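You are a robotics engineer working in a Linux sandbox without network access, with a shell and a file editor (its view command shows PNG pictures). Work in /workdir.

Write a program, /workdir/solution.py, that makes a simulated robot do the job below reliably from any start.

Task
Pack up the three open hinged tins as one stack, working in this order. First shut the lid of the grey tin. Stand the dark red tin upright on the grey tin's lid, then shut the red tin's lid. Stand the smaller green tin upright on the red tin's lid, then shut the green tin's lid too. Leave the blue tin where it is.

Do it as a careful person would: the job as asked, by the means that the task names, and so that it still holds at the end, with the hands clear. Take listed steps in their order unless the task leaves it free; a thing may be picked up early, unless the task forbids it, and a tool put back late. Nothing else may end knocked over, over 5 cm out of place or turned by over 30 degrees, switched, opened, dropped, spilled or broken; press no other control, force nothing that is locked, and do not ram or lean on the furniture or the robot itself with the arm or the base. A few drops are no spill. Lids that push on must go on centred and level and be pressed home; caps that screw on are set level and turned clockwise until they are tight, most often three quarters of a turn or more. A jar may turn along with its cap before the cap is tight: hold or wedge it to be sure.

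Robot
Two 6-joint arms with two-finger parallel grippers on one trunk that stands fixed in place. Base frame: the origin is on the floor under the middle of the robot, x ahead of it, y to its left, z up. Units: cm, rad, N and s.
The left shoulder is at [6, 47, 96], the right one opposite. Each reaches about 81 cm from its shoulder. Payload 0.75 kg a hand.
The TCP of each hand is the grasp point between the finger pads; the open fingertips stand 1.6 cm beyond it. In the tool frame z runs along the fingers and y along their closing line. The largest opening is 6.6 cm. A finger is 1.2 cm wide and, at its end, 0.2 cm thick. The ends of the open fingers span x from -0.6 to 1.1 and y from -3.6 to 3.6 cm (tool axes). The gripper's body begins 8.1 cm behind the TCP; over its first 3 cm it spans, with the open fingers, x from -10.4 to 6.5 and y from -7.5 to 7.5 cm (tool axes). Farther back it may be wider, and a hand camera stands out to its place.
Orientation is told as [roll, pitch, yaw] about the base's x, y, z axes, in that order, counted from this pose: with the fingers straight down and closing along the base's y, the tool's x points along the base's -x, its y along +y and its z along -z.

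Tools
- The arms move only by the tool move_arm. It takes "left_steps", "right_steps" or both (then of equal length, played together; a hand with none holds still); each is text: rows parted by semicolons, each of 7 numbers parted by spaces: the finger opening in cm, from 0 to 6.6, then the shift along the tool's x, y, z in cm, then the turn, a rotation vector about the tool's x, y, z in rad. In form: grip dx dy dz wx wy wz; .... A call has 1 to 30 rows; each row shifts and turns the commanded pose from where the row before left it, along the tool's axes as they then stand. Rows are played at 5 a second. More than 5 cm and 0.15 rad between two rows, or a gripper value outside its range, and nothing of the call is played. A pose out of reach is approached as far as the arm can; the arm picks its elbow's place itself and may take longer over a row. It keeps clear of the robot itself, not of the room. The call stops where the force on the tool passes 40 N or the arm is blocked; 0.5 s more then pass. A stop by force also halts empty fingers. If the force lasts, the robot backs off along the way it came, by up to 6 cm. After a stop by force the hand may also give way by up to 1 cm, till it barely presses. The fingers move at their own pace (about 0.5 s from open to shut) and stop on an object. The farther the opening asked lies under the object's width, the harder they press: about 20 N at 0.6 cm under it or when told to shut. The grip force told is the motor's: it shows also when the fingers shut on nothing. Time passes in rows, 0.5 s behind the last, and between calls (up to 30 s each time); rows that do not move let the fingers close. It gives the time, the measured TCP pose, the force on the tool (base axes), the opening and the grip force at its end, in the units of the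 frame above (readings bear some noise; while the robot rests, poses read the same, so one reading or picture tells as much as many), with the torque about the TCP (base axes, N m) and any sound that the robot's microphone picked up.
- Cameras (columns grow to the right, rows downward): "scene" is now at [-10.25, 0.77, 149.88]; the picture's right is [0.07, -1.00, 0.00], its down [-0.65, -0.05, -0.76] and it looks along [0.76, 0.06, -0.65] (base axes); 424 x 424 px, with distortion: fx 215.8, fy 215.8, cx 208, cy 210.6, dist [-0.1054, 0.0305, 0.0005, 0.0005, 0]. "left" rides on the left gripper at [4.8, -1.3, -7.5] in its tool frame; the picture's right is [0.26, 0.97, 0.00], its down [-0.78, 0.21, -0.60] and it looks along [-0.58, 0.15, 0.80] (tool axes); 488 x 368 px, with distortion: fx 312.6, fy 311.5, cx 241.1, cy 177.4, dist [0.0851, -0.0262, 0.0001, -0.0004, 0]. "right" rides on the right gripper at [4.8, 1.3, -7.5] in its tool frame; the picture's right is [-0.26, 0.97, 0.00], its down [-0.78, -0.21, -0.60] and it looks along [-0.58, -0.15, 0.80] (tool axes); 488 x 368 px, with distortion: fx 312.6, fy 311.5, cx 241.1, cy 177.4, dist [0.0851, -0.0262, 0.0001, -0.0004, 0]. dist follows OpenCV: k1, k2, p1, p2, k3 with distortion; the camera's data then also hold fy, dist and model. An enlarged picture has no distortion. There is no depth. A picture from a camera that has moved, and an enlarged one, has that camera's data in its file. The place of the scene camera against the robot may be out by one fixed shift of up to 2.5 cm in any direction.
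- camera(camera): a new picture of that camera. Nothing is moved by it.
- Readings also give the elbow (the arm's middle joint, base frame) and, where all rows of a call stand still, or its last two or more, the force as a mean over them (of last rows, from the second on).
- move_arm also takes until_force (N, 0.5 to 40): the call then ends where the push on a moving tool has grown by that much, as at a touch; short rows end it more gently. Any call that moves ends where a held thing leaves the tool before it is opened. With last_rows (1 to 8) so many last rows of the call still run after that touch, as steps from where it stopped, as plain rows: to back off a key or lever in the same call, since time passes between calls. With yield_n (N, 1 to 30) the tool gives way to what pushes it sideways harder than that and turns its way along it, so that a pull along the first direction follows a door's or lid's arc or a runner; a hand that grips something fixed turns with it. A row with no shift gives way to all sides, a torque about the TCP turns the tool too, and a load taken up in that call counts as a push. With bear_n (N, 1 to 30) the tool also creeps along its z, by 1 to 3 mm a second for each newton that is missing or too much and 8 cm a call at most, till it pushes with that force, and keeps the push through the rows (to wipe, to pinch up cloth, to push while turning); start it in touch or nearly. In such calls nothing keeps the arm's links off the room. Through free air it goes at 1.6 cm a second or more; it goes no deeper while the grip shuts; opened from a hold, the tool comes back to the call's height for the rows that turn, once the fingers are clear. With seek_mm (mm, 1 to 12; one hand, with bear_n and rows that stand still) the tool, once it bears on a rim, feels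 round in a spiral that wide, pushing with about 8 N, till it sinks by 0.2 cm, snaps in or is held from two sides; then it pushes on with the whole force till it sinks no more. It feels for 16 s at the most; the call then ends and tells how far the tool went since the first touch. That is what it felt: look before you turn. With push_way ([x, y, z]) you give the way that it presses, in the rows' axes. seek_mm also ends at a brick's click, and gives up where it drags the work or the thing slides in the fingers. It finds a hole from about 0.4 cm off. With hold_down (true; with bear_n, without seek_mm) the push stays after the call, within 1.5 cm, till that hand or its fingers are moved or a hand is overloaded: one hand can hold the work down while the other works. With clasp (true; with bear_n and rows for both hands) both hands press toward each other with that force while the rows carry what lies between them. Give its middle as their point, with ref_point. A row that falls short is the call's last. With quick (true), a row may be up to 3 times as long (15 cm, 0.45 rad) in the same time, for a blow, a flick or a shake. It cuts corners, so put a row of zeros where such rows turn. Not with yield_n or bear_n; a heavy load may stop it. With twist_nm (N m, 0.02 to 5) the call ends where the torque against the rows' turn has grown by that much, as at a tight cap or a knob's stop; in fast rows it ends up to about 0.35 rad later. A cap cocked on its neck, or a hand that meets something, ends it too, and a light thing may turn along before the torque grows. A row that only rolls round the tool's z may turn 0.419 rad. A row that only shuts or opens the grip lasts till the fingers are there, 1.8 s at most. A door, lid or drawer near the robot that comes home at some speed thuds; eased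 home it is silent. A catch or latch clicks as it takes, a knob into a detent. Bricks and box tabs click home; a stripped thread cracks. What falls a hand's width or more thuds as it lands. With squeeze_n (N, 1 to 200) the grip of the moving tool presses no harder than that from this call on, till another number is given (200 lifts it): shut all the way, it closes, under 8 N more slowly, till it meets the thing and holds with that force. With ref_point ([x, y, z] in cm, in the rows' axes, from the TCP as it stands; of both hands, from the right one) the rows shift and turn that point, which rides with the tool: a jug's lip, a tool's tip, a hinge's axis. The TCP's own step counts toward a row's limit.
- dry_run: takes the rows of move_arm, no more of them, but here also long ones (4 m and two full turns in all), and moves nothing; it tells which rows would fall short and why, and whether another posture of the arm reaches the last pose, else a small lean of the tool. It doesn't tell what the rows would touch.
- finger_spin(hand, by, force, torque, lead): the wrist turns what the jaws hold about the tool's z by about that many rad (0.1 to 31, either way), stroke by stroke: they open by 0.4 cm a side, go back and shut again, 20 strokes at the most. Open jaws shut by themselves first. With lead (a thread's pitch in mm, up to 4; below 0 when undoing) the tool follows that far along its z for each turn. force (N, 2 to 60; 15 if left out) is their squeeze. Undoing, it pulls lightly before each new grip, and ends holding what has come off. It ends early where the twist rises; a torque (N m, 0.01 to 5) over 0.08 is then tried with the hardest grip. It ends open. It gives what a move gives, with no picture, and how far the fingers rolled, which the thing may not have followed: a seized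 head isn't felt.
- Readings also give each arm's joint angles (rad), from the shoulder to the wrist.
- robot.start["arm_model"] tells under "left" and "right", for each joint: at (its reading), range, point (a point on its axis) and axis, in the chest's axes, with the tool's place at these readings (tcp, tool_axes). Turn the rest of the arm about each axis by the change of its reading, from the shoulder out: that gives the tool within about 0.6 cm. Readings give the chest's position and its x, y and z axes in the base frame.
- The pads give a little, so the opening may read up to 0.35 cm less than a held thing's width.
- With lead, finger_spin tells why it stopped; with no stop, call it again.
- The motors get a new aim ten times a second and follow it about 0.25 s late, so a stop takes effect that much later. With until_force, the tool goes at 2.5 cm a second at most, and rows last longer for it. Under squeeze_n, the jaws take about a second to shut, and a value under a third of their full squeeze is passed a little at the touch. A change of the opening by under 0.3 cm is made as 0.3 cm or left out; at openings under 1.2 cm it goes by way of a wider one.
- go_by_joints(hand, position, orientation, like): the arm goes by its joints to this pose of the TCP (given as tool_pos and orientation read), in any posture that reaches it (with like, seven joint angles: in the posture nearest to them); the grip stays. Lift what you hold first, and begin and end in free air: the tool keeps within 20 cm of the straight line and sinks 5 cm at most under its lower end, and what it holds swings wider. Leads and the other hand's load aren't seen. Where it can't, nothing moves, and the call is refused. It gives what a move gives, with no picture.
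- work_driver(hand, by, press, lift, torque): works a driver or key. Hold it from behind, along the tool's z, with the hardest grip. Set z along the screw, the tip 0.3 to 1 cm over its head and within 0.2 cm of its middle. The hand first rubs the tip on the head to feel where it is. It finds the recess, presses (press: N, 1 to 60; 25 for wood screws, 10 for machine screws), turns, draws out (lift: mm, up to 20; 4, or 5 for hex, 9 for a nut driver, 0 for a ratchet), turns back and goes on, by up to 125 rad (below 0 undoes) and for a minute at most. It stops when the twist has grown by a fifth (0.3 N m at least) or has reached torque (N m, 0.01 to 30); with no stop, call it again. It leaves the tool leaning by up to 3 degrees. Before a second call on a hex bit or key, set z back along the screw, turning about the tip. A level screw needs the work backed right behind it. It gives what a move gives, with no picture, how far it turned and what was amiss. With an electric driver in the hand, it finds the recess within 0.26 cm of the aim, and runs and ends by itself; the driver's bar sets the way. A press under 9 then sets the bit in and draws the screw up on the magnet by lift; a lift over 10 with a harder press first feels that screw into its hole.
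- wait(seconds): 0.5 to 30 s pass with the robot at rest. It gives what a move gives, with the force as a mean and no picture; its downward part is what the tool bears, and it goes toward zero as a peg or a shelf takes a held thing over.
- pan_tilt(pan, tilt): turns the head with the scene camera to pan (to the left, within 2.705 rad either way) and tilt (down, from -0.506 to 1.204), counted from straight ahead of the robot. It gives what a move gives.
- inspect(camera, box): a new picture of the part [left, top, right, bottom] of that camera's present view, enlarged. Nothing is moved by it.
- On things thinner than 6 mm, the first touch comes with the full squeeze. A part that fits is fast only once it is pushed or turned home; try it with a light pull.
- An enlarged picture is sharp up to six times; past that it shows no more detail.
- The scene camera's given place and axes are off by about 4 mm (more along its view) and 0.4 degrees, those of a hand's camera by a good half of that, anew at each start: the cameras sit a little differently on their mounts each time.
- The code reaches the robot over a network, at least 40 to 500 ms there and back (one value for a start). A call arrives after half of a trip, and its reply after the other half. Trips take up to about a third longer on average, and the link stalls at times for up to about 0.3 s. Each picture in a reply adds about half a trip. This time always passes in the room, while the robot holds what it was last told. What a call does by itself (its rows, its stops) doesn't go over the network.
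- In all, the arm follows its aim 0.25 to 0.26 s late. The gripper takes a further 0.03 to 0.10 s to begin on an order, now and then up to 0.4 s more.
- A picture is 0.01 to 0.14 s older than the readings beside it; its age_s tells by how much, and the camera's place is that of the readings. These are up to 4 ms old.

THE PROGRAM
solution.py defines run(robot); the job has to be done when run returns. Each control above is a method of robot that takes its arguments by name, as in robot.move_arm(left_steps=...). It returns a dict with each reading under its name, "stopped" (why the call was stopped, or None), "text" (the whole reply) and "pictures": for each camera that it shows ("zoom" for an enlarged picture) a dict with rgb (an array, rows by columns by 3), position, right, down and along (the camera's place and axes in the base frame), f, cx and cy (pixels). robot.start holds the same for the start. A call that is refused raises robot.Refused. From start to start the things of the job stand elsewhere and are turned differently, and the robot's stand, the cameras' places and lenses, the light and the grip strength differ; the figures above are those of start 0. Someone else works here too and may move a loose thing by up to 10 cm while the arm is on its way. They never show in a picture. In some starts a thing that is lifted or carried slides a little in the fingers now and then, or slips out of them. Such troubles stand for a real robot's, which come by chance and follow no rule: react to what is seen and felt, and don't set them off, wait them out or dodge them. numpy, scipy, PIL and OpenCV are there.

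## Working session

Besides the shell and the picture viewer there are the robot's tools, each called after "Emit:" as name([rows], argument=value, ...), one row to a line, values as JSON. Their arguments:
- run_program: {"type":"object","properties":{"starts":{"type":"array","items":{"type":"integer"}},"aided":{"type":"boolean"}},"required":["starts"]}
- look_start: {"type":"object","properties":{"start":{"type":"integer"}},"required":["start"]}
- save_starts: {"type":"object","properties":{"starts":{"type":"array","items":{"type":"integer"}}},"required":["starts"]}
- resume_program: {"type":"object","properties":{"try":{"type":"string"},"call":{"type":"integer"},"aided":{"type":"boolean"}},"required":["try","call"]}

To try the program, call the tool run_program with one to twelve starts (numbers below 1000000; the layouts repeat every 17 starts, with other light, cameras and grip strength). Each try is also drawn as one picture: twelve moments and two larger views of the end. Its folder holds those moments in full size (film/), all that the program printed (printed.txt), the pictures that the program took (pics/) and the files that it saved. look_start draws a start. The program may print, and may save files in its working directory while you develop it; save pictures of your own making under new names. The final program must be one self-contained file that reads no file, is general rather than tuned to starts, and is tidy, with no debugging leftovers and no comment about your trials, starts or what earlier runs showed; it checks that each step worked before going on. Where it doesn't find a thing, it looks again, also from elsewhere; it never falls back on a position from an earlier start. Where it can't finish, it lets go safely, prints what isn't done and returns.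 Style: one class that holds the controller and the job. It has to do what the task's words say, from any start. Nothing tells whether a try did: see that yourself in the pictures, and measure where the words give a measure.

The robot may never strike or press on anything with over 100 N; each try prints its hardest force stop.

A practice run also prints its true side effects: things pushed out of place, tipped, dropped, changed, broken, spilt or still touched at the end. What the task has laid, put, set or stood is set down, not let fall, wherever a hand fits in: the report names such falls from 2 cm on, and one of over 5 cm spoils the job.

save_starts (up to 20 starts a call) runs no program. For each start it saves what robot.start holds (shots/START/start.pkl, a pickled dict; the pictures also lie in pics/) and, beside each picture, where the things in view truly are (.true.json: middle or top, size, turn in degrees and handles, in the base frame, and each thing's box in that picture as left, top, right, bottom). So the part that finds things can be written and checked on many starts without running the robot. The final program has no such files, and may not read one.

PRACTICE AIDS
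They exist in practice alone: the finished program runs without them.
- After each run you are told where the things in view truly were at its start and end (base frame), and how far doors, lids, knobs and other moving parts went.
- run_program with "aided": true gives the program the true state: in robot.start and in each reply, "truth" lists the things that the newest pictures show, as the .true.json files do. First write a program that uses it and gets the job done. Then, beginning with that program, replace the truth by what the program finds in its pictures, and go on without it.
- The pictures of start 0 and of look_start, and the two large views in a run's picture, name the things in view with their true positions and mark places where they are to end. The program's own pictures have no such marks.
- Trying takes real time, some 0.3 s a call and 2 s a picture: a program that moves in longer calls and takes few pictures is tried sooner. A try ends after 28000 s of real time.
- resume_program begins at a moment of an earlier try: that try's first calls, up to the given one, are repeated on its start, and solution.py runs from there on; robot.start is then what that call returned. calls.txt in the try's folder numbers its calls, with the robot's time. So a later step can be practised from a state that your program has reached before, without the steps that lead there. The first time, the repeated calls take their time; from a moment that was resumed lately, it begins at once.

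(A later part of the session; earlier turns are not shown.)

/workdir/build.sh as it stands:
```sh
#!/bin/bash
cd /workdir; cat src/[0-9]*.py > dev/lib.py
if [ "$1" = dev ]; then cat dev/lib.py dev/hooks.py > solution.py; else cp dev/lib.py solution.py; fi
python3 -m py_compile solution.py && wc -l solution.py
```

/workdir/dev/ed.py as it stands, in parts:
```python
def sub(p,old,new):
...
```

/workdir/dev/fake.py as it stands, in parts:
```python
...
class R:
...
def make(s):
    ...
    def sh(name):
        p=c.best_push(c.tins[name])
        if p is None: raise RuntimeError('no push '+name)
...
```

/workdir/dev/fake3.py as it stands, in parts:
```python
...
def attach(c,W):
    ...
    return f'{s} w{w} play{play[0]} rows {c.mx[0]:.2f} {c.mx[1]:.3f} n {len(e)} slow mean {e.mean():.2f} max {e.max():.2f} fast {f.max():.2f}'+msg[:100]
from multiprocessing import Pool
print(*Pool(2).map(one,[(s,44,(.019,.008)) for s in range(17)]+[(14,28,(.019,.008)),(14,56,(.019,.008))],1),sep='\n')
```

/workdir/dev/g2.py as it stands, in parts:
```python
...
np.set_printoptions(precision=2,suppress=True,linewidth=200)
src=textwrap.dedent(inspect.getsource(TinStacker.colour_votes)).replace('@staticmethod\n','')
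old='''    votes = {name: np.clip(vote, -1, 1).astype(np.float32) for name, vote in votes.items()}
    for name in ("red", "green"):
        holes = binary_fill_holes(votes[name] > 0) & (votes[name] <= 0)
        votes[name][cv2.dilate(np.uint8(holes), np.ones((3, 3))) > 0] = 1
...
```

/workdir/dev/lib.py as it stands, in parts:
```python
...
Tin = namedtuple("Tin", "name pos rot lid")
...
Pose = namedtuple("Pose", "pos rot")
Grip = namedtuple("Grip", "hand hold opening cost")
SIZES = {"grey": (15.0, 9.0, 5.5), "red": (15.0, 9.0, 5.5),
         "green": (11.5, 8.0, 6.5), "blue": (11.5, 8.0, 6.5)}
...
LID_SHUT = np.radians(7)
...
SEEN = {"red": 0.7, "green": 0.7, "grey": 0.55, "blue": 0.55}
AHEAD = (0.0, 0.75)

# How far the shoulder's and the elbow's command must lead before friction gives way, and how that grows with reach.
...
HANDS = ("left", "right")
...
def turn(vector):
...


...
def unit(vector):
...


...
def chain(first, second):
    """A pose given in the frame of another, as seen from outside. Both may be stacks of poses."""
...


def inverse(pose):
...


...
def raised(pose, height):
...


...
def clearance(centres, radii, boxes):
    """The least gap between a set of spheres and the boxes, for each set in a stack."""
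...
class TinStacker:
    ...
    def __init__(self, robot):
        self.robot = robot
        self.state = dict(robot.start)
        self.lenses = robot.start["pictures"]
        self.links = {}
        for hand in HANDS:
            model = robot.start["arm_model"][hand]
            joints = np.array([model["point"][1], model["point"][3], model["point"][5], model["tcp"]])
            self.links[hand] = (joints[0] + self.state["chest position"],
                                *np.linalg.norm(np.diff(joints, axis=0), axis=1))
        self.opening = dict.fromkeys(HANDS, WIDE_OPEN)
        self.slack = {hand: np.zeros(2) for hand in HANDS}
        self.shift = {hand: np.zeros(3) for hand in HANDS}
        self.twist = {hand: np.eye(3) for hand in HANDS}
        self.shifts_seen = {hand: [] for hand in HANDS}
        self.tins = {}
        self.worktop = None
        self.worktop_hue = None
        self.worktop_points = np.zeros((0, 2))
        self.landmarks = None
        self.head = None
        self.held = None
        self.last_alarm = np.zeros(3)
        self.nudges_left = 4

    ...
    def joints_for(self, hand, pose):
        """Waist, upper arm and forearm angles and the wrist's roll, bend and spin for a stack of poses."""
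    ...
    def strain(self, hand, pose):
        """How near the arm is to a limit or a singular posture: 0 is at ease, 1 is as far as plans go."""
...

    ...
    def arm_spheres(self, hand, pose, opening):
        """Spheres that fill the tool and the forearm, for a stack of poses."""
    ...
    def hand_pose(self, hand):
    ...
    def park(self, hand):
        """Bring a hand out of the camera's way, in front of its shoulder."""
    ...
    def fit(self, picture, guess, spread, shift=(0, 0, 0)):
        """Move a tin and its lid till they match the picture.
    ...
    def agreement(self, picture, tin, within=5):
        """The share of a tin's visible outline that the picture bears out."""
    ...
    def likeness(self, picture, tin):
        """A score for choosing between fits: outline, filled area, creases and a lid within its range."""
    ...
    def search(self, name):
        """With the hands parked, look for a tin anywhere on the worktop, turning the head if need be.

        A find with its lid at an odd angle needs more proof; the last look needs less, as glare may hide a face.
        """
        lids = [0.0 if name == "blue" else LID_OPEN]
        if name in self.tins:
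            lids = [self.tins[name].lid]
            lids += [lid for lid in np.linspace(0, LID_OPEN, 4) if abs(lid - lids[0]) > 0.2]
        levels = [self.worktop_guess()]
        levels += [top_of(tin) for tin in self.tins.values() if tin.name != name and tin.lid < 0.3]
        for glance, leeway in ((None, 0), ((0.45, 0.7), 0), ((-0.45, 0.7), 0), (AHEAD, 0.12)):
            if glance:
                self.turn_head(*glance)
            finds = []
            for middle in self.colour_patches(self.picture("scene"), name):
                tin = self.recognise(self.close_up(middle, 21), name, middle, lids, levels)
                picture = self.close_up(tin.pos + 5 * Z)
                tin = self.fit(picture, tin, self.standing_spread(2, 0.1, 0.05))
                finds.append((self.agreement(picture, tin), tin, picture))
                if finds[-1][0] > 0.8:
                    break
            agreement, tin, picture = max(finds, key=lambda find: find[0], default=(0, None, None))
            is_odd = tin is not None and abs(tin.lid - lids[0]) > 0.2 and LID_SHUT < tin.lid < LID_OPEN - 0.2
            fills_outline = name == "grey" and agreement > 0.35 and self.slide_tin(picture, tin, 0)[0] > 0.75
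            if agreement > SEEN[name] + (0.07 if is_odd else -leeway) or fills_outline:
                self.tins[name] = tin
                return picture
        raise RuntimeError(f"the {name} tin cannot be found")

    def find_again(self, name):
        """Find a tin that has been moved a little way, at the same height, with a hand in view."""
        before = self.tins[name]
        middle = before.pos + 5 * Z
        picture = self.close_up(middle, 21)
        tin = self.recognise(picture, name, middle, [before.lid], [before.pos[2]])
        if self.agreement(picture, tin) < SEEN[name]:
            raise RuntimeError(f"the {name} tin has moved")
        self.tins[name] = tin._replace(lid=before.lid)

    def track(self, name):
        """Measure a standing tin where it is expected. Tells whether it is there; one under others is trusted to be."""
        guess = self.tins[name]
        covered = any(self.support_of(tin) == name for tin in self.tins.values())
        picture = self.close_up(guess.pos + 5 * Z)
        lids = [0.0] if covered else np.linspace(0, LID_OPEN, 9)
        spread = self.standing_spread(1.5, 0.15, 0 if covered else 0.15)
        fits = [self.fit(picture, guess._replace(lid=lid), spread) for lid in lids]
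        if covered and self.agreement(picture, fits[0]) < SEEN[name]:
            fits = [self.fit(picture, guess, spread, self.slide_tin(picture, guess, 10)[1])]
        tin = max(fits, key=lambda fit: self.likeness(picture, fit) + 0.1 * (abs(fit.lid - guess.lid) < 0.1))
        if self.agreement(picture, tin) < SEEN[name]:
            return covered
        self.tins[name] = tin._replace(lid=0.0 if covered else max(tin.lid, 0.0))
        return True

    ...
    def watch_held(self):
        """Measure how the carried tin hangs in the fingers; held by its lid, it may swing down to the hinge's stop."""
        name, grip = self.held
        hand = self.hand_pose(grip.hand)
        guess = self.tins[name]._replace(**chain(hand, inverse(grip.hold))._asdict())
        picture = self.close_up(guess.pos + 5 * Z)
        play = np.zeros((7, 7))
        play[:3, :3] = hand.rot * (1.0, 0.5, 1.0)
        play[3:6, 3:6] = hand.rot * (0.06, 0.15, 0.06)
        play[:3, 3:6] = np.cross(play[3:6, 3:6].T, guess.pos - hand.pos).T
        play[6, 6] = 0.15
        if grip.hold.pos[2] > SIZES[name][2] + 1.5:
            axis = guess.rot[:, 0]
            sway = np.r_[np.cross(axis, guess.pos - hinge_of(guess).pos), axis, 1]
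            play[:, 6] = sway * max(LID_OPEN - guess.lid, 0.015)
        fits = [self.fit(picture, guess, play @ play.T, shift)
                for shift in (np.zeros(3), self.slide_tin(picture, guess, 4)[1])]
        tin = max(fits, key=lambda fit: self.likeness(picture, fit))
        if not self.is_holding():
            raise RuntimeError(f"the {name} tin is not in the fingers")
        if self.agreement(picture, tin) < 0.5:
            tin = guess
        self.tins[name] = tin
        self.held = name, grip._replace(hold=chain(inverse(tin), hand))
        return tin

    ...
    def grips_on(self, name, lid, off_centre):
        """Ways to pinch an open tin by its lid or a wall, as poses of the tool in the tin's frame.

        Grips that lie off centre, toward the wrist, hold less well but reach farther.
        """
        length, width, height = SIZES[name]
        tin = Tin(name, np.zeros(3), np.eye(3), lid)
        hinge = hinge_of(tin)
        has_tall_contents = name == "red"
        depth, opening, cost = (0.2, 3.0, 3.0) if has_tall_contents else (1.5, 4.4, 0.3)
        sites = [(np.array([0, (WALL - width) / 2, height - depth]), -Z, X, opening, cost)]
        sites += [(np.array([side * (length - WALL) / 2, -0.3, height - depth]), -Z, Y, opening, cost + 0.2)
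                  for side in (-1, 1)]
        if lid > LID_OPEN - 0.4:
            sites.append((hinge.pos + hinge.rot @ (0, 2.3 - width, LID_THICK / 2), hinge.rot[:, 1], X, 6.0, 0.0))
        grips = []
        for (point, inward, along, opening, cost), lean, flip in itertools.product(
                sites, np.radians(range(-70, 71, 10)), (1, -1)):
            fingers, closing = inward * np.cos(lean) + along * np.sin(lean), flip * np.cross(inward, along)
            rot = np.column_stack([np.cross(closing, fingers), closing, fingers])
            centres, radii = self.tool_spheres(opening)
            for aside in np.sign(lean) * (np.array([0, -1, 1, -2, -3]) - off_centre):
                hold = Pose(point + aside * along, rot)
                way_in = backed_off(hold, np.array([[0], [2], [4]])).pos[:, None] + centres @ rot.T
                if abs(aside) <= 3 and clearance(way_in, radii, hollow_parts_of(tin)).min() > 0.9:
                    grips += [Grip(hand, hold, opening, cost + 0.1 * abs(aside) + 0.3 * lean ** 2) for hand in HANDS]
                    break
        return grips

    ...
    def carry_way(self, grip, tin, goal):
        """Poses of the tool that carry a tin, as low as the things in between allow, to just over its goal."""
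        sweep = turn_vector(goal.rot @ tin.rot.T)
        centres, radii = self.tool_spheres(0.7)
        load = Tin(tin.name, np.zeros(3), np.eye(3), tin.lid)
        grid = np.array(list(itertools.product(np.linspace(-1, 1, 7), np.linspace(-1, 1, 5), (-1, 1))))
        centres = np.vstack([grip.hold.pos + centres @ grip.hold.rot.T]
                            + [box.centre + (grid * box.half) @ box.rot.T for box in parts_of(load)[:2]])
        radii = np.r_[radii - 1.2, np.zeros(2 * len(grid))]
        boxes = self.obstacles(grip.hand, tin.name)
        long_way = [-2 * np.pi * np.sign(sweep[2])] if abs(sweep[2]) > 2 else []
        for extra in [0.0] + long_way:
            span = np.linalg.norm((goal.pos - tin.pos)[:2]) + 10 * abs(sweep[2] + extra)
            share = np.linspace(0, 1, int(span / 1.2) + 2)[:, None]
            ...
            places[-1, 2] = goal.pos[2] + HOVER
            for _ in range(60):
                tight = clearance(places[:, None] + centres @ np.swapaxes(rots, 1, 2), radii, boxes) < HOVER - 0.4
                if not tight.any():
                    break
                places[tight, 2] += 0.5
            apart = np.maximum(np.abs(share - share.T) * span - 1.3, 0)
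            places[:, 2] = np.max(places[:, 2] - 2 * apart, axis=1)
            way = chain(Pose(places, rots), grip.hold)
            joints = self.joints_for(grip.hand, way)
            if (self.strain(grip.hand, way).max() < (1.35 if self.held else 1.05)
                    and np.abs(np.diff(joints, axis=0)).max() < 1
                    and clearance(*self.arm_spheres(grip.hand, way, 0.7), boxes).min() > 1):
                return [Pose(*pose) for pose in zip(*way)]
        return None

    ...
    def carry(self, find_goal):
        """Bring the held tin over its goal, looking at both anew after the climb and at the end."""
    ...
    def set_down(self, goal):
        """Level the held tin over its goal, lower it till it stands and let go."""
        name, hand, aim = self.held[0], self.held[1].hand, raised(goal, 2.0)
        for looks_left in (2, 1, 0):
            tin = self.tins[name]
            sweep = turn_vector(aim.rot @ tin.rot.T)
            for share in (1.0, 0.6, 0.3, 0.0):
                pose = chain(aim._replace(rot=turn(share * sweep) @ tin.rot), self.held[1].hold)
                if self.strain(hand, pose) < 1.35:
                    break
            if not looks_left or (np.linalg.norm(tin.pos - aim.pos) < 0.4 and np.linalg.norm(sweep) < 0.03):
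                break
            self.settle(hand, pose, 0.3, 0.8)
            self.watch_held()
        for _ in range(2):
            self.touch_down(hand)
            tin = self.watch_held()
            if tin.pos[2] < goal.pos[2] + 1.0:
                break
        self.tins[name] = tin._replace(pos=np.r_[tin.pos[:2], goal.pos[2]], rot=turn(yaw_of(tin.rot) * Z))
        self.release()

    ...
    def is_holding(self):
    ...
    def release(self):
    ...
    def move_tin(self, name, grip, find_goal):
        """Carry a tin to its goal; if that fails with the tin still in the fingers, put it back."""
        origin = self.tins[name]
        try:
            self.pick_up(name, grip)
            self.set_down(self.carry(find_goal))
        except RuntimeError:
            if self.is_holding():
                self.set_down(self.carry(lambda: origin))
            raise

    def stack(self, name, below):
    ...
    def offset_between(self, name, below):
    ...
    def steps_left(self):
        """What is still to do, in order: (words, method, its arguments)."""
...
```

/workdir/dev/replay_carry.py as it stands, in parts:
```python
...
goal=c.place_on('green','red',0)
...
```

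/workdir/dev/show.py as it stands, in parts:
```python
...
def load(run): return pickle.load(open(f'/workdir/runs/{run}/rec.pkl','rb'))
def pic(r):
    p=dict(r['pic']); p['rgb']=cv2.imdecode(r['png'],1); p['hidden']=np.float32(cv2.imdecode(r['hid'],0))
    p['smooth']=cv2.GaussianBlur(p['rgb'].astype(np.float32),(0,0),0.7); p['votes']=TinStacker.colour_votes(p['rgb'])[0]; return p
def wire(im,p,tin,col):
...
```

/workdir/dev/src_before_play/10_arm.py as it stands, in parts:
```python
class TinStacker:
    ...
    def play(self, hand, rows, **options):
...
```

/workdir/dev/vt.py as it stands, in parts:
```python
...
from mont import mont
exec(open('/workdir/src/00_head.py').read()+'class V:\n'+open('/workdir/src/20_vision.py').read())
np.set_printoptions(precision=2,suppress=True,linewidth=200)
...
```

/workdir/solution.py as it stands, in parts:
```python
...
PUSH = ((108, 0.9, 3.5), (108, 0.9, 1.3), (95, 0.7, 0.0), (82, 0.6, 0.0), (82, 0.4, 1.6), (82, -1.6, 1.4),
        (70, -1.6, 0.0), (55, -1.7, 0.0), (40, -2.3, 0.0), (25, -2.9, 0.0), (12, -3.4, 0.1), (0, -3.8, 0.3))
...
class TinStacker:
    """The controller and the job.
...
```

View /workdir/pics/s.png

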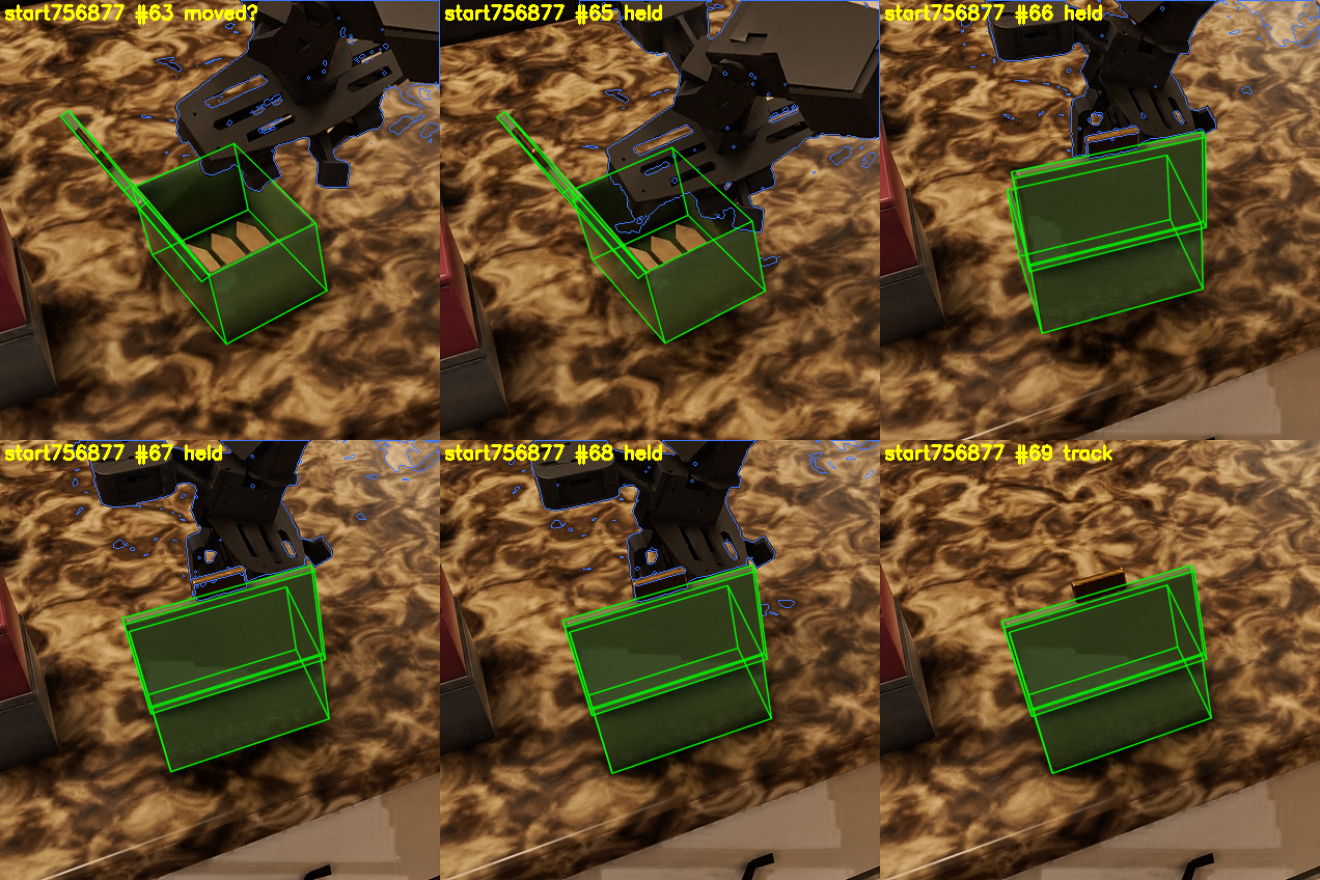

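```bash
cd /workdir/dev; python3 - <<'EOF'
from ed import *
# ajar lids may glare
sub('30_look.py','''        """Measure a standing tin where it is expected. Tells whether it is there; one under others is trusted to be."""
''','''        """Measure a standing tin where it is expected. Tells whether it is there; one under others is trusted to be.

        A lid that is ajar needs less proof, as glare may wash out its colour.
        """
''')
sub('30_look.py','''        if self.agreement(picture, tin) < SEEN[name]:
            return covered
''','''        if self.agreement(picture, tin) < SEEN[name] - GLARE * (LID_SHUT < tin.lid < 0.5):
            return covered
''')
sub('30_look.py','(AHEAD, 0.12)):','(AHEAD, GLARE)):')
sub('00_head.py','''AHEAD = (0.0, 0.75)
''','''GLARE = 0.12
AHEAD = (0.0, 0.75)
''')
# the lid of a tin that is held by a wall may swing
sub('30_look.py','''        """Measure how the carried tin hangs in the fingers; held by its lid, it may swing down to the hinge's stop."""
''','''        """Measure how the carried tin hangs in the fingers.

        Held by its lid, it may swing down to the hinge's stop; held by a wall, its lid may swing toward shut.
        """
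''')
sub('30_look.py','''        if grip.hold.pos[2] > SIZES[name][2] + 1.5:
''','''        by_lid = grip.hold.pos[2] > SIZES[name][2] + 1.5
        if by_lid:
''')
sub('30_look.py','''        tin = max(fits, key=lambda fit: self.likeness(picture, fit))
        if not self.is_holding():
''','''        if not by_lid and max(self.agreement(picture, fit) for fit in fits) < 0.8:
            fits += [self.fit(picture, guess._replace(lid=guess.lid - swing), play @ play.T) for swing in (0.3, 0.6)]
        tin = max(fits, key=lambda fit: self.likeness(picture, fit))
        if not self.is_holding():
''')
# stop short at the edge of reach
sub('40_plan.py','''        """Poses of the tool that carry a tin, as low as the things in between allow, to just over its goal."""
''','''        """Poses of the tool that carry a tin, as low as the things in between allow, to just over its goal.

        With the tin already in the fingers, the way may end a little short where the arm's reach does.
        """
''')
sub('40_plan.py','''            way = chain(Pose(places, rots), grip.hold)
            joints = self.joints_for(grip.hand, way)
            if (self.strain(grip.hand, way).max() < (1.35 if self.held else 1.05)
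                    and np.abs(np.diff(joints, axis=0)).max() < 1
                    and clearance(*self.arm_spheres(grip.hand, way, 0.7), boxes).min() > 1):
                return [Pose(*pose) for pose in zip(*way)]
''','''            way = chain(Pose(places, rots), grip.hold)
            in_reach = self.strain(grip.hand, way) < (1.35 if self.held else 1.05)
            count = max(len(in_reach) - (np.sum(~in_reach[-2:]) if self.held else 0), 2)
            if (in_reach[:count].all() and np.abs(np.diff(self.joints_for(grip.hand, way), axis=0)).max() < 1
                    and clearance(*self.arm_spheres(grip.hand, way, 0.7), boxes).min() > 1):
                return [Pose(*pose) for pose in zip(*way)][:count]
''')
sub('50_job.py','''                pose = chain(aim._replace(rot=turn(share * sweep) @ tin.rot), self.held[1].hold)
''','''                place = aim.pos + (1 - share) * (tin.pos - aim.pos) * (1, 1, 0)
                pose = chain(Pose(place, turn(share * sweep) @ tin.rot), self.held[1].hold)
''')
# a grip that has failed is dearer
sub('00_head.py' if 'self.nudges_left = 4' in open('/workdir/src/00_head.py').read() else '10_arm.py','''        self.held = None
''','''        self.held = None
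        self.failed_grips = []
''')
sub('40_plan.py','''        Grips that lie off centre, toward the wrist, hold less well but reach farther.
''','''        Grips that lie off centre, toward the wrist, hold less well but reach farther. Ones that have failed cost more.
''')
sub('40_plan.py','''                    grips += [Grip(hand, hold, opening, cost + 0.1 * abs(aside) + 0.3 * lean ** 2) for hand in HANDS]
''','''                    for hand in HANDS:
                        failures = sum(failed.hand == hand and np.allclose(failed.hold.rot, rot, atol=0.1)
                                       for failed in self.failed_grips)
                        grips.append(Grip(hand, hold, opening, cost + failures + 0.1 * abs(aside) + 0.3 * lean ** 2))
''')
sub('50_job.py','''            if self.is_holding():
                self.set_down(self.carry(lambda: origin))
''','''            if self.is_holding():
                self.failed_grips.append(grip)
                self.set_down(self.carry(lambda: origin))
''')
EOF
cd ..; ./build.sh dev; awk 'length>120' dev/lib.py; cd dev; python3 replay_carry.py | grep -v "strain\|joints\|^ "; python3 fake3.py
```

```text
1376 solution.py
plan [0.   0.   0.   0.   0.   0.   0.   0.   0.   0.   0.   0.   0.   0.   0.   0.   0.03 0.08 0.11 0.13 0.13 0.12 0.09 0.05 0.   0.   0.01 0.09 0.18 0.29 0.4  0.52 0.66 0.81]
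57 [ 1.04 -3.97  5.04] [-0.75 -0.6   0.61] True
59 [ 1.44 -3.85  5.16] [-1.58  2.4   0.11] True
0 w44 play0.019 rows 3.53 0.122 n 89 slow mean 0.17 max 0.68 fast 0.79
1 w44 play0.019 rows 3.54 0.120 n 79 slow mean 0.17 max 0.58 fast 0.76
2 w44 play0.019 rows 3.52 0.120 n 77 slow mean 0.15 max 0.60 fast 0.74
3 w44 play0.019 rows 3.52 0.121 n 84 slow mean 0.16 max 0.63 fast 0.70
4 w44 play0.019 rows 3.44 0.118 n 85 slow mean 0.16 max 0.63 fast 0.79
5 w44 play0.019 rows 3.51 0.120 n 85 slow mean 0.18 max 0.59 fast 0.80
6 w44 play0.019 rows 3.52 0.121 n 81 slow mean 0.17 max 0.63 fast 0.79
7 w44 play0.019 rows 3.52 0.121 n 82 slow mean 0.17 max 0.62 fast 0.77
8 w44 play0.019 rows 3.47 0.120 n 81 slow mean 0.17 max 0.59 fast 0.76
9 w44 play0.019 rows 3.46 0.119 n 72 slow mean 0.13 max 0.59 fast 0.73
10 w44 play0.019 rows 3.51 0.119 n 77 slow mean 0.16 max 0.59 fast 0.71
11 w44 play0.019 rows 3.44 0.117 n 88 slow mean 0.16 max 0.62 fast 0.80
12 w44 play0.019 rows 3.48 0.119 n 71 slow mean 0.17 max 0.58 fast 0.76
13 w44 play0.019 rows 3.45 0.117 n 72 slow mean 0.17 max 0.60 fast 0.76
14 w44 play0.019 rows 3.44 0.119 n 80 slow mean 0.14 max 0.52 fast 0.79
15 w44 play0.019 rows 3.44 0.119 n 72 slow mean 0.17 max 0.62 fast 0.76
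16 w44 play0.019 rows 3.49 0.120 n 78 slow mean 0.15 max 0.57 fast 0.74
14 w28 play0.019 rows 3.44 0.119 n 87 slow mean 0.25 max 1.01 fast 0.39
14 w56 play0.019 rows 3.49 0.119 n 83 slow mean 0.30 max 1.15 fast 1.34
```

```bash
cd /workdir/dev; sed -i 's/^from multiprocessing import Pool$/if __name__!="__main__": sys.modules[__name__].__dict__.update(Pool=None)\nelse: from multiprocessing import Pool/; s/^print(\*Pool(2)/if Pool: print(*Pool(2)/' fake3.py; cat > fake4.py <<'EOF'
from fake import *
from fake3 import attach
def one(a):
    s,seed=a; rng=np.random.default_rng(1000*s+seed)
    c=make(s); attach(c,np.array([3,44,17,5,7,5])*1e-3); msg=''; c.top=0; c.moves=0
    base={h:unit(rng.normal(size=3))*np.radians(rng.uniform(2,5.5)) for h in HANDS}; sh={h:rng.normal(size=3)*.8+(0,0,.8) for h in HANDS}
    for h in HANDS: c.shifts_seen[h].append(sh[h])
    def locate(h): c.twist[h]=turn(base[h]+rng.normal(size=3)*.015); c.shift[h]=sh[h]+rng.normal(size=3)*.25; return True
    c.locate_hand=locate
    true={}
    def wh():
        n,g=c.held; hand=c.hand_pose(g.hand); hold=true.setdefault(c.moves,g.hold)
        if rng.random()<.1: true[c.moves]=hold=Pose(hold.pos,hold.rot@turn(rng.normal()*.09*Y))
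        t=chain(hand,inverse(hold)); t=Pose(t.pos+rng.normal(size=3)*.2,turn(rng.normal(size=3)*.017)@t.rot)
        c.tins[n]=c.tins[n]._replace(**t._asdict()); c.held=n,g._replace(hold=chain(inverse(t),hand)); return c.tins[n]
    c.watch_held=wh
    f=c.follow
    def follow(h,p,pace): f(h,p,pace); c.top=max(c.top,float(c.strain(h,c.hand_pose(h))))
    c.follow=follow
    m=c.move_tin
    def move(*a): c.moves+=1; m(*a)
    c.move_tin=move
    def td(h):
        if c.held: c.follow(h,[raised(c.hand_pose(h),-1.5)],1)
    c.touch_down=td
    for _ in range(14):
        try:
            if c.held: msg+=' DUMP'; c.release()
            for h in HANDS: c.park(h)
            st=c.steps_left()
            if not st: break
            st[0][1](*st[0][2])
        except RuntimeError as e: msg+=' !'+str(e)
    return s,seed,bool(st),round(c.top,2),c.moves,round(max(c.offset_between('red','grey'),c.offset_between('green','red')),1),msg[:160]
if __name__=='__main__':
    from multiprocessing import Pool
    res=Pool(2).map(one,[(s,k) for s in range(17) for k in range(int(sys.argv[1]))],1)
    print(len(res),'unfinished',sum(r[2] for r in res),'with setbacks',sum(bool(r[6]) for r in res))
    for r in res:
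        if r[2] or r[6] or r[3]>1.4 or r[5]>1.5: print(r)
EOF
time python3 fake4.py 12
```

```text
204 unfinished 0 with setbacks 5
(1, 8, False, 0.94, 4, np.float64(0.6), ' !there is no way to carry the green tin')
(2, 0, False, 1.87, 2, np.float64(0.7), '')
(2, 7, False, 0.77, 3, np.float64(1.7), '')
(3, 5, False, 0.77, 4, np.float64(0.6), ' !there is no way to carry the green tin')
(3, 11, False, 1.15, 5, np.float64(1.7), ' !there is no way to carry the green tin !there is no way to carry the green tin !there is no way to carry the green tin')
(8, 9, False, 0.99, 4, np.float64(0.8), ' !there is no way to carry the green tin')
(9, 4, False, 0.87, 2, np.float64(2.4), '')
(9, 6, False, 0.82, 3, np.float64(1.1), ' !there is no way to carry the red tin')
(10, 3, False, 0.98, 2, np.float64(1.7), '')
(11, 1, False, 0.91, 4, np.float64(2.3), '')
(13, 8, False, 0.84, 3, np.float64(1.6), '')
(14, 2, False, 0.82, 3, np.float64(1.8), '')
(14, 10, False, 1.41, 3, np.float64(0.7), '')
(15, 1, False, 0.86, 2, np.float64(1.6), '')
(16, 3, False, 0.77, 3, np.float64(1.7), '')
real	4m31.733s
user	8m45.805s
sys	0m0.300s
```

```bash
cd /workdir; ./build.sh dev; cat >> solution.py <<'EOF'

# test only: the first push of each lid stops short, so that the retry is exercised
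_shut=TinStacker.shut_lid; _FULL=PUSH; _DONE=set()
def _short(s,name):
    global PUSH
    if name not in _DONE:
        _DONE.add(name); PUSH=_FULL[:-2]+((20,-3.1,0.0),(18,-3.2,0.0))
    try: _shut(s,name)
    finally: PUSH=_FULL
TinStacker.shut_lid=_short
EOF
python3 -m py_compile solution.py
```

```text
1376 solution.py
```

Emit:
run_program(starts=[122079,756877,223280])

```text
start 122079: the program ran to its end; ended at 403 s after 267 calls; force stops 0; side effects: none; picture: runs/036_start122079/film.png
truly, at the start (base frame, cm): pocket change tin lid middle [27.5, 5.0, 101.4], turned to 108.0 degrees (shut 0.0, open 108.0); mending tin middle [31.8, 23.0, 94.2], turned 90.0 degrees; mending tin lid middle [25.5, 23.0, 101.4], turned to 108.0 degrees (shut 0.0, open 108.0); plant label tin middle [39.6, -15.3, 94.7], turned -14.0 degrees; plant label tin lid middle [40.9, -9.8, 101.9], turned to 108.0 degrees (shut 0.0, open 108.0); thread spool middle [33.1, 18.1, 93.6], turned 97.0 degrees; thread spool middle [33.1, 22.4, 93.6], turned 83.0 degrees; pocket change tin middle [33.8, 5.0, 94.2], turned 90.0 degrees; brass token middle [35.7, 8.2, 92.0], turned 86.0 degrees; brass token middle [35.6, 4.1, 92.0], turned 93.0 degrees; brass token middle [35.4, 0.4, 92.0], turned 90.0 degrees; flower bulb tin lid middle [56.0, 5.0, 98.4], turned to -0.0 degrees (shut 0.0, open 108.0); plant label middle [38.9, -17.5, 92.0], turned -14.0 degrees; plant label middle [39.4, -15.6, 92.0], turned -13.0 degrees; flower bulb tin middle [55.8, 5.0, 94.7], turned 90.0 degrees; plant label middle [39.9, -13.6, 92.0], turned -14.0 degrees
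truly, at the end (base frame, cm): pocket change tin lid middle [34.0, 5.0, 97.3], turned to -0.0 degrees (shut 0.0, open 108.0); mending tin middle [33.9, 4.7, 100.5], turned 89.0 degrees; mending tin lid middle [34.1, 4.7, 103.6], turned to -0.0 degrees (shut 0.0, open 108.0); plant label tin middle [34.3, 5.1, 107.3], turned 89.0 degrees; plant label tin lid middle [34.5, 5.1, 110.9], turned to -0.0 degrees (shut 0.0, open 108.0)
truly, parts that move: pocket change tin lid turns from 0 (shut) to 108 (open) degrees: 108 at the start, -0 to 108 on the way, -0 at the end; mending tin lid turns from 0 (shut) to 108 (open) degrees: 108 at the start, -0 to 108 on the way, -0 at the end; plant label tin lid turns from 0 (shut) to 108 (open) degrees: 108 at the start, -0 to 108 on the way, -0 at the end; flower bulb tin lid turns from 0 (shut) to 108 (open) degrees: -0 at the start, -0 to -0 on the way, -0 at the end; pan cabinet drawer slides from 0 (shut) to 392 (open) mm: 0 at the start, 0 to 0 on the way, 0 at the end; food box cabinet drawer slides from 0 (shut) to 392 (open) mm: 0 at the start, 0 to 0 on the way, 0 at the end
Setback: there is no way to carry the green tin
Setback: the green tin's tab is not where it was
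The three tins are stacked and shut.

start 756877: the program ran to its end; ended at 332 s after 250 calls; force stops 0; side effects: none; picture: runs/036_start756877/film.png
truly, at the start (base frame, cm): pocket change tin lid middle [41.7, 10.0, 101.4], turned to 108.0 degrees (shut 0.0, open 108.0); mending tin middle [46.0, 28.0, 94.2], turned 90.0 degrees; mending tin lid middle [39.7, 28.0, 101.4], turned to 108.0 degrees (shut 0.0, open 108.0); plant label tin middle [49.5, -10.8, 94.7], turned 14.0 degrees; plant label tin lid middle [48.2, -5.3, 101.9], turned to 108.0 degrees (shut 0.0, open 108.0)
truly, at the end (base frame, cm): pocket change tin lid middle [48.2, 10.0, 97.3], turned to -0.0 degrees (shut 0.0, open 108.0); mending tin middle [48.0, 10.0, 100.5], turned 90.0 degrees; mending tin lid middle [48.2, 10.0, 103.6], turned to -0.0 degrees (shut 0.0, open 108.0); plant label tin middle [48.1, 10.1, 107.3], turned 89.0 degrees; plant label tin lid middle [48.3, 10.1, 110.9], turned to -0.0 degrees (shut 0.0, open 108.0)
truly, parts that move: pocket change tin lid turns from 0 (shut) to 108 (open) degrees: 108 at the start, -0 to 108 on the way, -0 at the end; mending tin lid turns from 0 (shut) to 108 (open) degrees: 108 at the start, -0 to 108 on the way, -0 at the end; plant label tin lid turns from 0 (shut) to 108 (open) degrees: 108 at the start, -0 to 108 on the way, -0 at the end; flower bulb tin lid turns from 0 (shut) to 108 (open) degrees: -0 at the start, -0 to -0 on the way, -0 at the end; pan cabinet drawer slides from 0 (shut) to 392 (open) mm: 0 at the start, 0 to 0 on the way, 0 at the end; food box cabinet drawer slides from 0 (shut) to 392 (open) mm: 0 at the start, 0 to 0 on the way, 0 at the end
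The three tins are stacked and shut.

start 223280: the program ran to its end; ended at 285 s after 243 calls; force stops 0; side effects: none; picture: runs/036_start223280/film.png
truly, at the start (base frame, cm): pocket change tin lid middle [27.5, 5.0, 101.4], turned to 108.0 degrees (shut 0.0, open 108.0); mending tin middle [31.8, 23.0, 94.2], turned 90.0 degrees; mending tin lid middle [25.5, 23.0, 101.4], turned to 108.0 degrees (shut 0.0, open 108.0); plant label tin middle [39.6, -15.3, 94.7], turned -14.0 degrees; plant label tin lid middle [40.9, -9.8, 101.9], turned to 108.0 degrees (shut 0.0, open 108.0); thread spool middle [33.1, 22.4, 93.6], turned 83.0 degrees; thread spool middle [33.1, 18.1, 93.6], turned 97.0 degrees; plant label middle [38.9, -17.5, 92.0], turned -14.0 degrees; plant label middle [39.4, -15.6, 92.0], turned -13.0 degrees; plant label middle [39.9, -13.6, 92.0], turned -14.0 degrees; pan cabinet drawer middle [48.5, 39.0, 77.0], slid to 0.0 (shut 0.0, open 39.2)
truly, at the end (base frame, cm): pocket change tin lid middle [34.0, 5.0, 97.3], turned to -0.0 degrees (shut 0.0, open 108.0); mending tin middle [33.9, 5.0, 100.5], turned 89.0 degrees; mending tin lid middle [34.1, 5.0, 103.6], turned to -0.0 degrees (shut 0.0, open 108.0); plant label tin middle [34.0, 5.5, 107.3], turned 88.0 degrees; plant label tin lid middle [34.2, 5.5, 110.9], turned to -0.0 degrees (shut 0.0, open 108.0)
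truly, parts that move: pocket change tin lid turns from 0 (shut) to 108 (open) degrees: 108 at the start, -0 to 108 on the way, -0 at the end; mending tin lid turns from 0 (shut) to 108 (open) degrees: 108 at the start, -0 to 108 on the way, -0 at the end; plant label tin lid turns from 0 (shut) to 108 (open) degrees: 108 at the start, -0 to 108 on the way, -0 at the end; pan cabinet drawer slides from 0 (shut) to 392 (open) mm: 0 at the start, 0 to 0 on the way, 0 at the end; flower bulb tin lid turns from 0 (shut) to 108 (open) degrees: -0 at the start, -0 to -0 on the way, -0 at the end; food box cabinet drawer slides from 0 (shut) to 392 (open) mm: 0 at the start, 0 to 0 on the way, 0 at the end
Setback: the green tin cannot be found
Setback: the green tin's tab is not where it was
The three tins are stacked and shut.
```

```bash
cd /workdir; awk '/MOVE green/{f=1} f' runs/036_start122079/log.txt | grep -v "blue\|grey\|moved? *#.*False\|moved?#[0-9]* False\|track.*red" | awk '!/ mv /||/str 1\./' | cut -c1-130 | head -70; echo; awk '/SHUT green/{f=1} f' runs/036_start223280/log.txt | grep -v " mv \|blue\|grey\|track.*red" | cut -c1-130; echo;  awk '/SHUT green/{f=1} f' runs/036_start756877/log.txt | grep -v " mv \|blue\|grey\|track.*red" | cut -c1-130
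```

```text
 177.2 MOVE green right [ 1.   -3.85  5.  ] z [ 0.77  0.   -0.64] x [-0.64 -0.   -0.77] 4.4
 186.1  locate#54 right True [-0.65  1.36  1.72] [ 2.35 -3.02 -0.73]
 196.1    jaws r 0.0 0.22 32.5
 197.9  held#57  green [ 39.15 -14.6   95.14] yaw -13.7 tilt 1.4 lid 108.1 ag 1.00  w 0.22
 206.1  held#59  green [ 37.94  -8.63 105.96] yaw 16.0 tilt 8.9 lid 98.7 ag 0.82  w 0.22
 206.1  held#61  green [ 38.05  -8.63 105.91] yaw 16.0 tilt 8.9 lid 98.6 ag 0.83  w 0.22
 214.3  held#62  green [ 39.42 -14.7   95.74] yaw -13.0 tilt 2.5 lid 99.8 ag 1.00  w 0.22
 218.0  held#63  green [ 39.31 -14.66  94.37] yaw -13.7 tilt 0.2 lid 99.6 ag 1.00  w 0.22
 218.0  touching [ 40.02 -18.77 100.35] [-6.5, -7.3, -3.0]
 222.8  touched [ 40.24 -18.46  99.43] [-0.6, 2.3, 5.1]
 222.8  held#64  green [ 39.51 -14.28  93.51] yaw -13.5 tilt 0.9 lid 99.5 ag 1.00  w 0.22
 222.8  release 
 229.0 !! move_tin RuntimeError('there is no way to carry the green tin')
 229.0 !! stack RuntimeError('there is no way to carry the green tin')
 233.7  track#65 True green [ 39.72 -14.17  92.53] yaw -12.9 tilt 0.0 lid 101.8 ag 1.00  
 233.7 STACK green red call 159
 233.7 MOVE green right [ 1.   -3.85  5.  ] z [ 0.77  0.   -0.64] x [-0.64 -0.   -0.77] 4.4
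 242.4  locate#70 right True [-0.56  1.33  1.67] [ 2.32 -3.   -0.67]
 252.6    jaws r 0.0 0.22 33.0
 254.4  held#73  green [ 39.68 -14.08  95.16] yaw -12.8 tilt 1.5 lid 101.9 ag 1.00  w 0.22
 262.1  held#75  green [ 37.55  -8.82 107.55] yaw 14.5 tilt 2.3 lid 101.6 ag 0.76  w 0.22
 276.1  held#77  green [ 33.34   5.72 106.72] yaw 88.2 tilt 1.3 lid 98.8 ag 1.00  w 0.25
 278.2    mv r [ 37.78   6.88 112.71] err [-0.25  0.16 -0.05] 0.9 F 28 str 1.06
 279.2    mv r [ 37.78   6.88 112.71] err [0.04 0.09 0.12] 0.3 F 20 str 1.12
 279.2  held#79  green [ 33.46   5.67 107.4 ] yaw 90.0 tilt 0.6 lid 99.1 ag 1.00  w 0.22
 279.2  touching [ 37.82   6.97 112.83] [-12.0, -13.7, -7.3]
 284.1  touched [ 38.11   7.1  111.17] [1.2, 0.2, 0.9]
 284.1  held#80  green [ 33.27   5.87 105.94] yaw 90.1 tilt 3.0 lid 105.8 ag 1.00  w 0.22
 284.1  release 
 288.4    mv r [ 38.07   6.97 114.52] err [ 0.33  0.48 -1.41] 0.9 F 31 str 1.36
 290.6    mv r [ 38.13   3.49 117.38] err [-0.09  0.12 -0.03] 0.7 F 25 str 1.25
 296.6  track#81 True green [ 33.97   5.83 105.07] yaw 89.0 tilt 0.0 lid 107.0 ag 0.93  
 296.6 SHUT green call 204
 308.7  tab#87 0.74 [ 0.25  1.16 -0.46]
 311.0    jaws l 0.0 0.0 25.7
 339.3  track#88 True green [ 34.01   5.77 105.07] yaw 89.1 tilt 0.0 lid 108.2 ag 0.76  
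 339.3 SHUT green call 230
 351.5  tab#94 0.15 [ 0.26 -2.57 -1.88]
 351.5 !! shut_lid RuntimeError("the green tin's tab is not where it was")
 357.2  track#95 True green [ 34.03   5.77 105.07] yaw 89.0 tilt 0.0 lid 108.3 ag 0.76  
 357.2 SHUT green call 241
 369.3  tab#101 0.14 [ 0.64  2.13 -1.42]
 371.6    jaws l 0.0 0.0 26.2
 393.3    ~ heard: thud
 400.8  track#102 True green [ 34.01   5.84 105.07] yaw 88.8 tilt 0.0 lid 1.3 ag 1.00  

 190.7 SHUT green call 160
 195.8  moved?#68 False green [ 35.07   4.93 104.6 ] yaw 88.9 tilt 0.0 lid 106.8 ag 1.00  
 198.1  moved?#69 False green [ 35.07   4.93 104.6 ] yaw 88.9 tilt 0.0 lid 106.8 ag 0.25  
 199.9  tab#70 0.71 [ 0.19  1.44 -0.17]
 201.6    jaws l 0.0 0.0 20.7
 227.1  track#71 False green [ 35.07   4.93 104.6 ] yaw 88.9 tilt 0.0 lid 18.0 ag 0.59  
 235.2 !! search RuntimeError('the green tin cannot be found')
 235.2  track#87 True green [ 35.07   4.9  104.6 ] yaw 88.2 tilt 0.0 lid 106.4 ag 0.70  
 235.2 SHUT green call 206
 241.3  moved?#91 False green [ 35.07   4.9  104.6 ] yaw 88.2 tilt 0.0 lid 106.4 ag 0.70  
 243.0  moved?#92 False green [ 35.07   4.9  104.6 ] yaw 88.2 tilt 0.0 lid 106.4 ag 0.00  
 245.0  tab#93 0.18 [ 0.25  1.74 -2.96]
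 245.0 !! shut_lid RuntimeError("the green tin's tab is not where it was")
 249.5  track#94 True green [ 35.06   4.9  104.61] yaw 88.2 tilt 0.0 lid 106.2 ag 0.70  
 249.5 SHUT green call 217
 253.9  moved?#98 False green [ 35.06   4.9  104.61] yaw 88.2 tilt 0.0 lid 106.2 ag 0.70  
 255.6  moved?#99 False green [ 35.06   4.9  104.61] yaw 88.2 tilt 0.0 lid 106.2 ag 0.06  
 257.4  tab#100 0.18 [ 0.25  1.75 -2.98]
 259.1    jaws l 0.0 0.0 22.4
 275.3    ~ heard: thud
 284.0  track#101 True green [ 35.45   4.93 104.61] yaw 87.8 tilt 0.0 lid 1.4 ag 1.00  

 251.9 SHUT green call 198
 256.5  moved?#89 False green [ 49.68  10.22 104.99] yaw 88.8 tilt 0.0 lid 105.6 ag 0.91  
 259.0  moved?#90 False green [ 49.68  10.22 104.99] yaw 88.8 tilt 0.0 lid 105.6 ag 0.88  
 260.8  tab#91 0.80 [-0.05 -0.13  0.21]
 262.7    jaws l 0.0 0.0 25.4
 289.2  track#92 True green [ 49.95  10.27 104.99] yaw 88.3 tilt 0.0 lid 16.2 ag 0.93  
 289.2 SHUT green call 224
 293.9  moved?#96 False green [ 49.95  10.27 104.99] yaw 88.3 tilt 0.0 lid 16.2 ag 0.93  
 295.9  moved?#97 False green [ 49.95  10.27 104.99] yaw 88.3 tilt 0.0 lid 16.2 ag 0.92  
 299.3    jaws l 0.0 0.0 25.7
 316.4    ~ heard: thud
 316.4  touching [ 49.6   10.89 114.86] [14.1, -13.1, 7.8]
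 320.4  touched [ 49.45  10.92 114.39] [9.7, -10.2, 9.5]
 330.0  track#98 True green [ 49.9   10.24 104.99] yaw 88.6 tilt 0.0 lid 1.2 ag 0.93  
```

```bash
cd /workdir/dev; cat > g4.py <<'EOF'
import glob,inspect,textwrap,lib
from show import *
np.set_printoptions(precision=2,suppress=True,linewidth=200)
src=textwrap.dedent(inspect.getsource(TinStacker.colour_votes)).replace('@staticmethod\n','')
old='''    for name in ("red", "green"):
'''
assert old in src
def mk(tint,share):
    ns=dict(vars(lib)); exec(src.replace(old,f'''    pale = np.uint8((soft.mean(2) > 110) & (rosy < 0.1) & (warm - rosy > {tint}) & (votes["green"] <= 0))
    count, patches = cv2.connectedComponents(cv2.morphologyEx(pale, cv2.MORPH_OPEN, np.ones((11, 11))))
    for patch in (np.uint8(patches == label) for label in range(1, count)):
        if np.mean(votes["green"][cv2.dilate(patch, np.ones((7, 7))) > patch] > 0) > {share}:
            votes["green"][cv2.dilate(patch, np.ones((3, 3))) > 0] = 1
'''+old),ns); return ns['colour_votes']
V=[TinStacker.colour_votes,mk(0.05,.25),mk(0.0,.25)]
def one(run):
    out=[]; c=TinStacker.__new__(TinStacker); rec=load(run)
    for i,r in enumerate(rec):
        p=pic(r); base=p['votes']['green']; vs=[base]+[v(p['rgb'])[0]['green'] for v in V[1:]]; ch=[int(((v>0)!=(base>0)).sum()) for v in vs[1:]]
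        if max(ch)==0: continue
        row=[]
        if 'green' in r['tins']:
            c.tins={n:Tin(*t) for n,t in r['tins'].items()}; f=Tin(*r['fit']) if 'fit' in r and r['fit'][0]=='green' else c.tins['green']
            for v in vs: p['votes']['green']=v; row.append(c.agreement(p,f,3))
        out.append((run,i,r.get('tag',r['camera']),ch,np.array(row)))
    return out
if __name__=='__main__':
    from multiprocessing import Pool
    runs=[d.split('/')[-2] for d in sorted(glob.glob('/workdir/runs/03[2-6]_*/rec.pkl'))]
    res=sum(Pool(2).map(one,runs,1),[]); pickle.dump(res,open('g4.pkl','wb')); print(len(res)); seen={}
    for r in res: seen.setdefault(r[0],[]).append(r)
    for k,v in seen.items():
        print(k,len(v))
        for r in sorted(v,key=lambda r:-max(r[3]))[:2]+[r for r in v if len(r[4]) and r[4][1:].min()<r[4][0]-.05][:2]: print('    ',*r[1:])
EOF
time python3 g4.py
```

```text
187
032_start220648 1
     31 left [1309, 1502] [0. 0. 0.]
032_start342686 6
     55 right [502, 792] [0. 0. 0.]
     83 moved? [343, 360] [1.   0.98 0.98]
032_start528162 1
     67 left [0, 1116] [0.09 0.09 0.04]
032_start537315 1
     54 left [1599, 1599] [0. 0. 0.]
032_start537845 1
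     67 left [0, 889] [0. 0. 0.]
032_start665688 2
     55 right [0, 1606] [0. 0. 0.]
     31 left [466, 584] [0.19 0.19 0.19]
032_start757000 11
     79 track [2421, 2421] [0.82 0.73 0.73]
     85 track [1730, 1730] [0.83 0.75 0.75]
     73 moved? [1712, 1712] [0.9  0.78 0.78]
     74 held [1415, 1415] [0.83 0.71 0.71]
032_start786788 1
     66 left [524, 862] [0. 0. 0.]
033_start385376 1
     66 left [620, 955] [0. 0. 0.]
033_start517373 1
     54 left [401, 1355] [0. 0. 0.]
033_start586268 1
     78 left [0, 773] [0. 0. 0.]
033_start914716 1
     57 held [583, 583] [1. 1. 1.]
034_start122079 4
     55 right [3406, 3526] [0. 0. 0.]
     68 track [1285, 1354] [0.91 0.91 0.91]
034_start199427 2
     66 left [927, 959] [0. 0. 0.]
     31 left [397, 397] [0.56 0.56 0.56]
034_start658750 2
     66 left [275, 1156] [0. 0. 0.]
     31 left [357, 399] [0.75 0.75 0.75]
034_start786788 1
     67 left [490, 718] [0. 0. 0.]
034_start88810 6
     55 right [5733, 5999] [0. 0. 0.]
     74 track [4464, 4465] [1.   0.79 0.79]
     73 track [3940, 3954] [1.   0.81 0.81]
     74 track [4464, 4465] [1.   0.79 0.79]
035_start122079 90
     187 track [27576, 27576] [0.71 0.71 0.71]
     181 track [27545, 27545] [0.69 0.69 0.69]
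035_start88810 6
     54 right [5651, 5919] [0. 0. 0.]
     74 track [4384, 4437] [1.   0.79 0.79]
     73 track [3899, 3923] [1.   0.84 0.84]
     74 track [4384, 4437] [1.   0.79 0.79]
036_start122079 16
     91 track [30712, 30712] [0.69 0.69 0.69]
     98 track [30695, 30695] [0.69 0.69 0.69]
036_start223280 31
     97 track [30111, 30111] [0.29 0.29 0.29]
     90 track [30105, 30105] [0.29 0.29 0.29]
036_start756877 1
     97 moved? [3549, 3549] [0.89 0.89 0.89]
real	2m59.366s
user	5m35.053s
sys	0m3.040s
```

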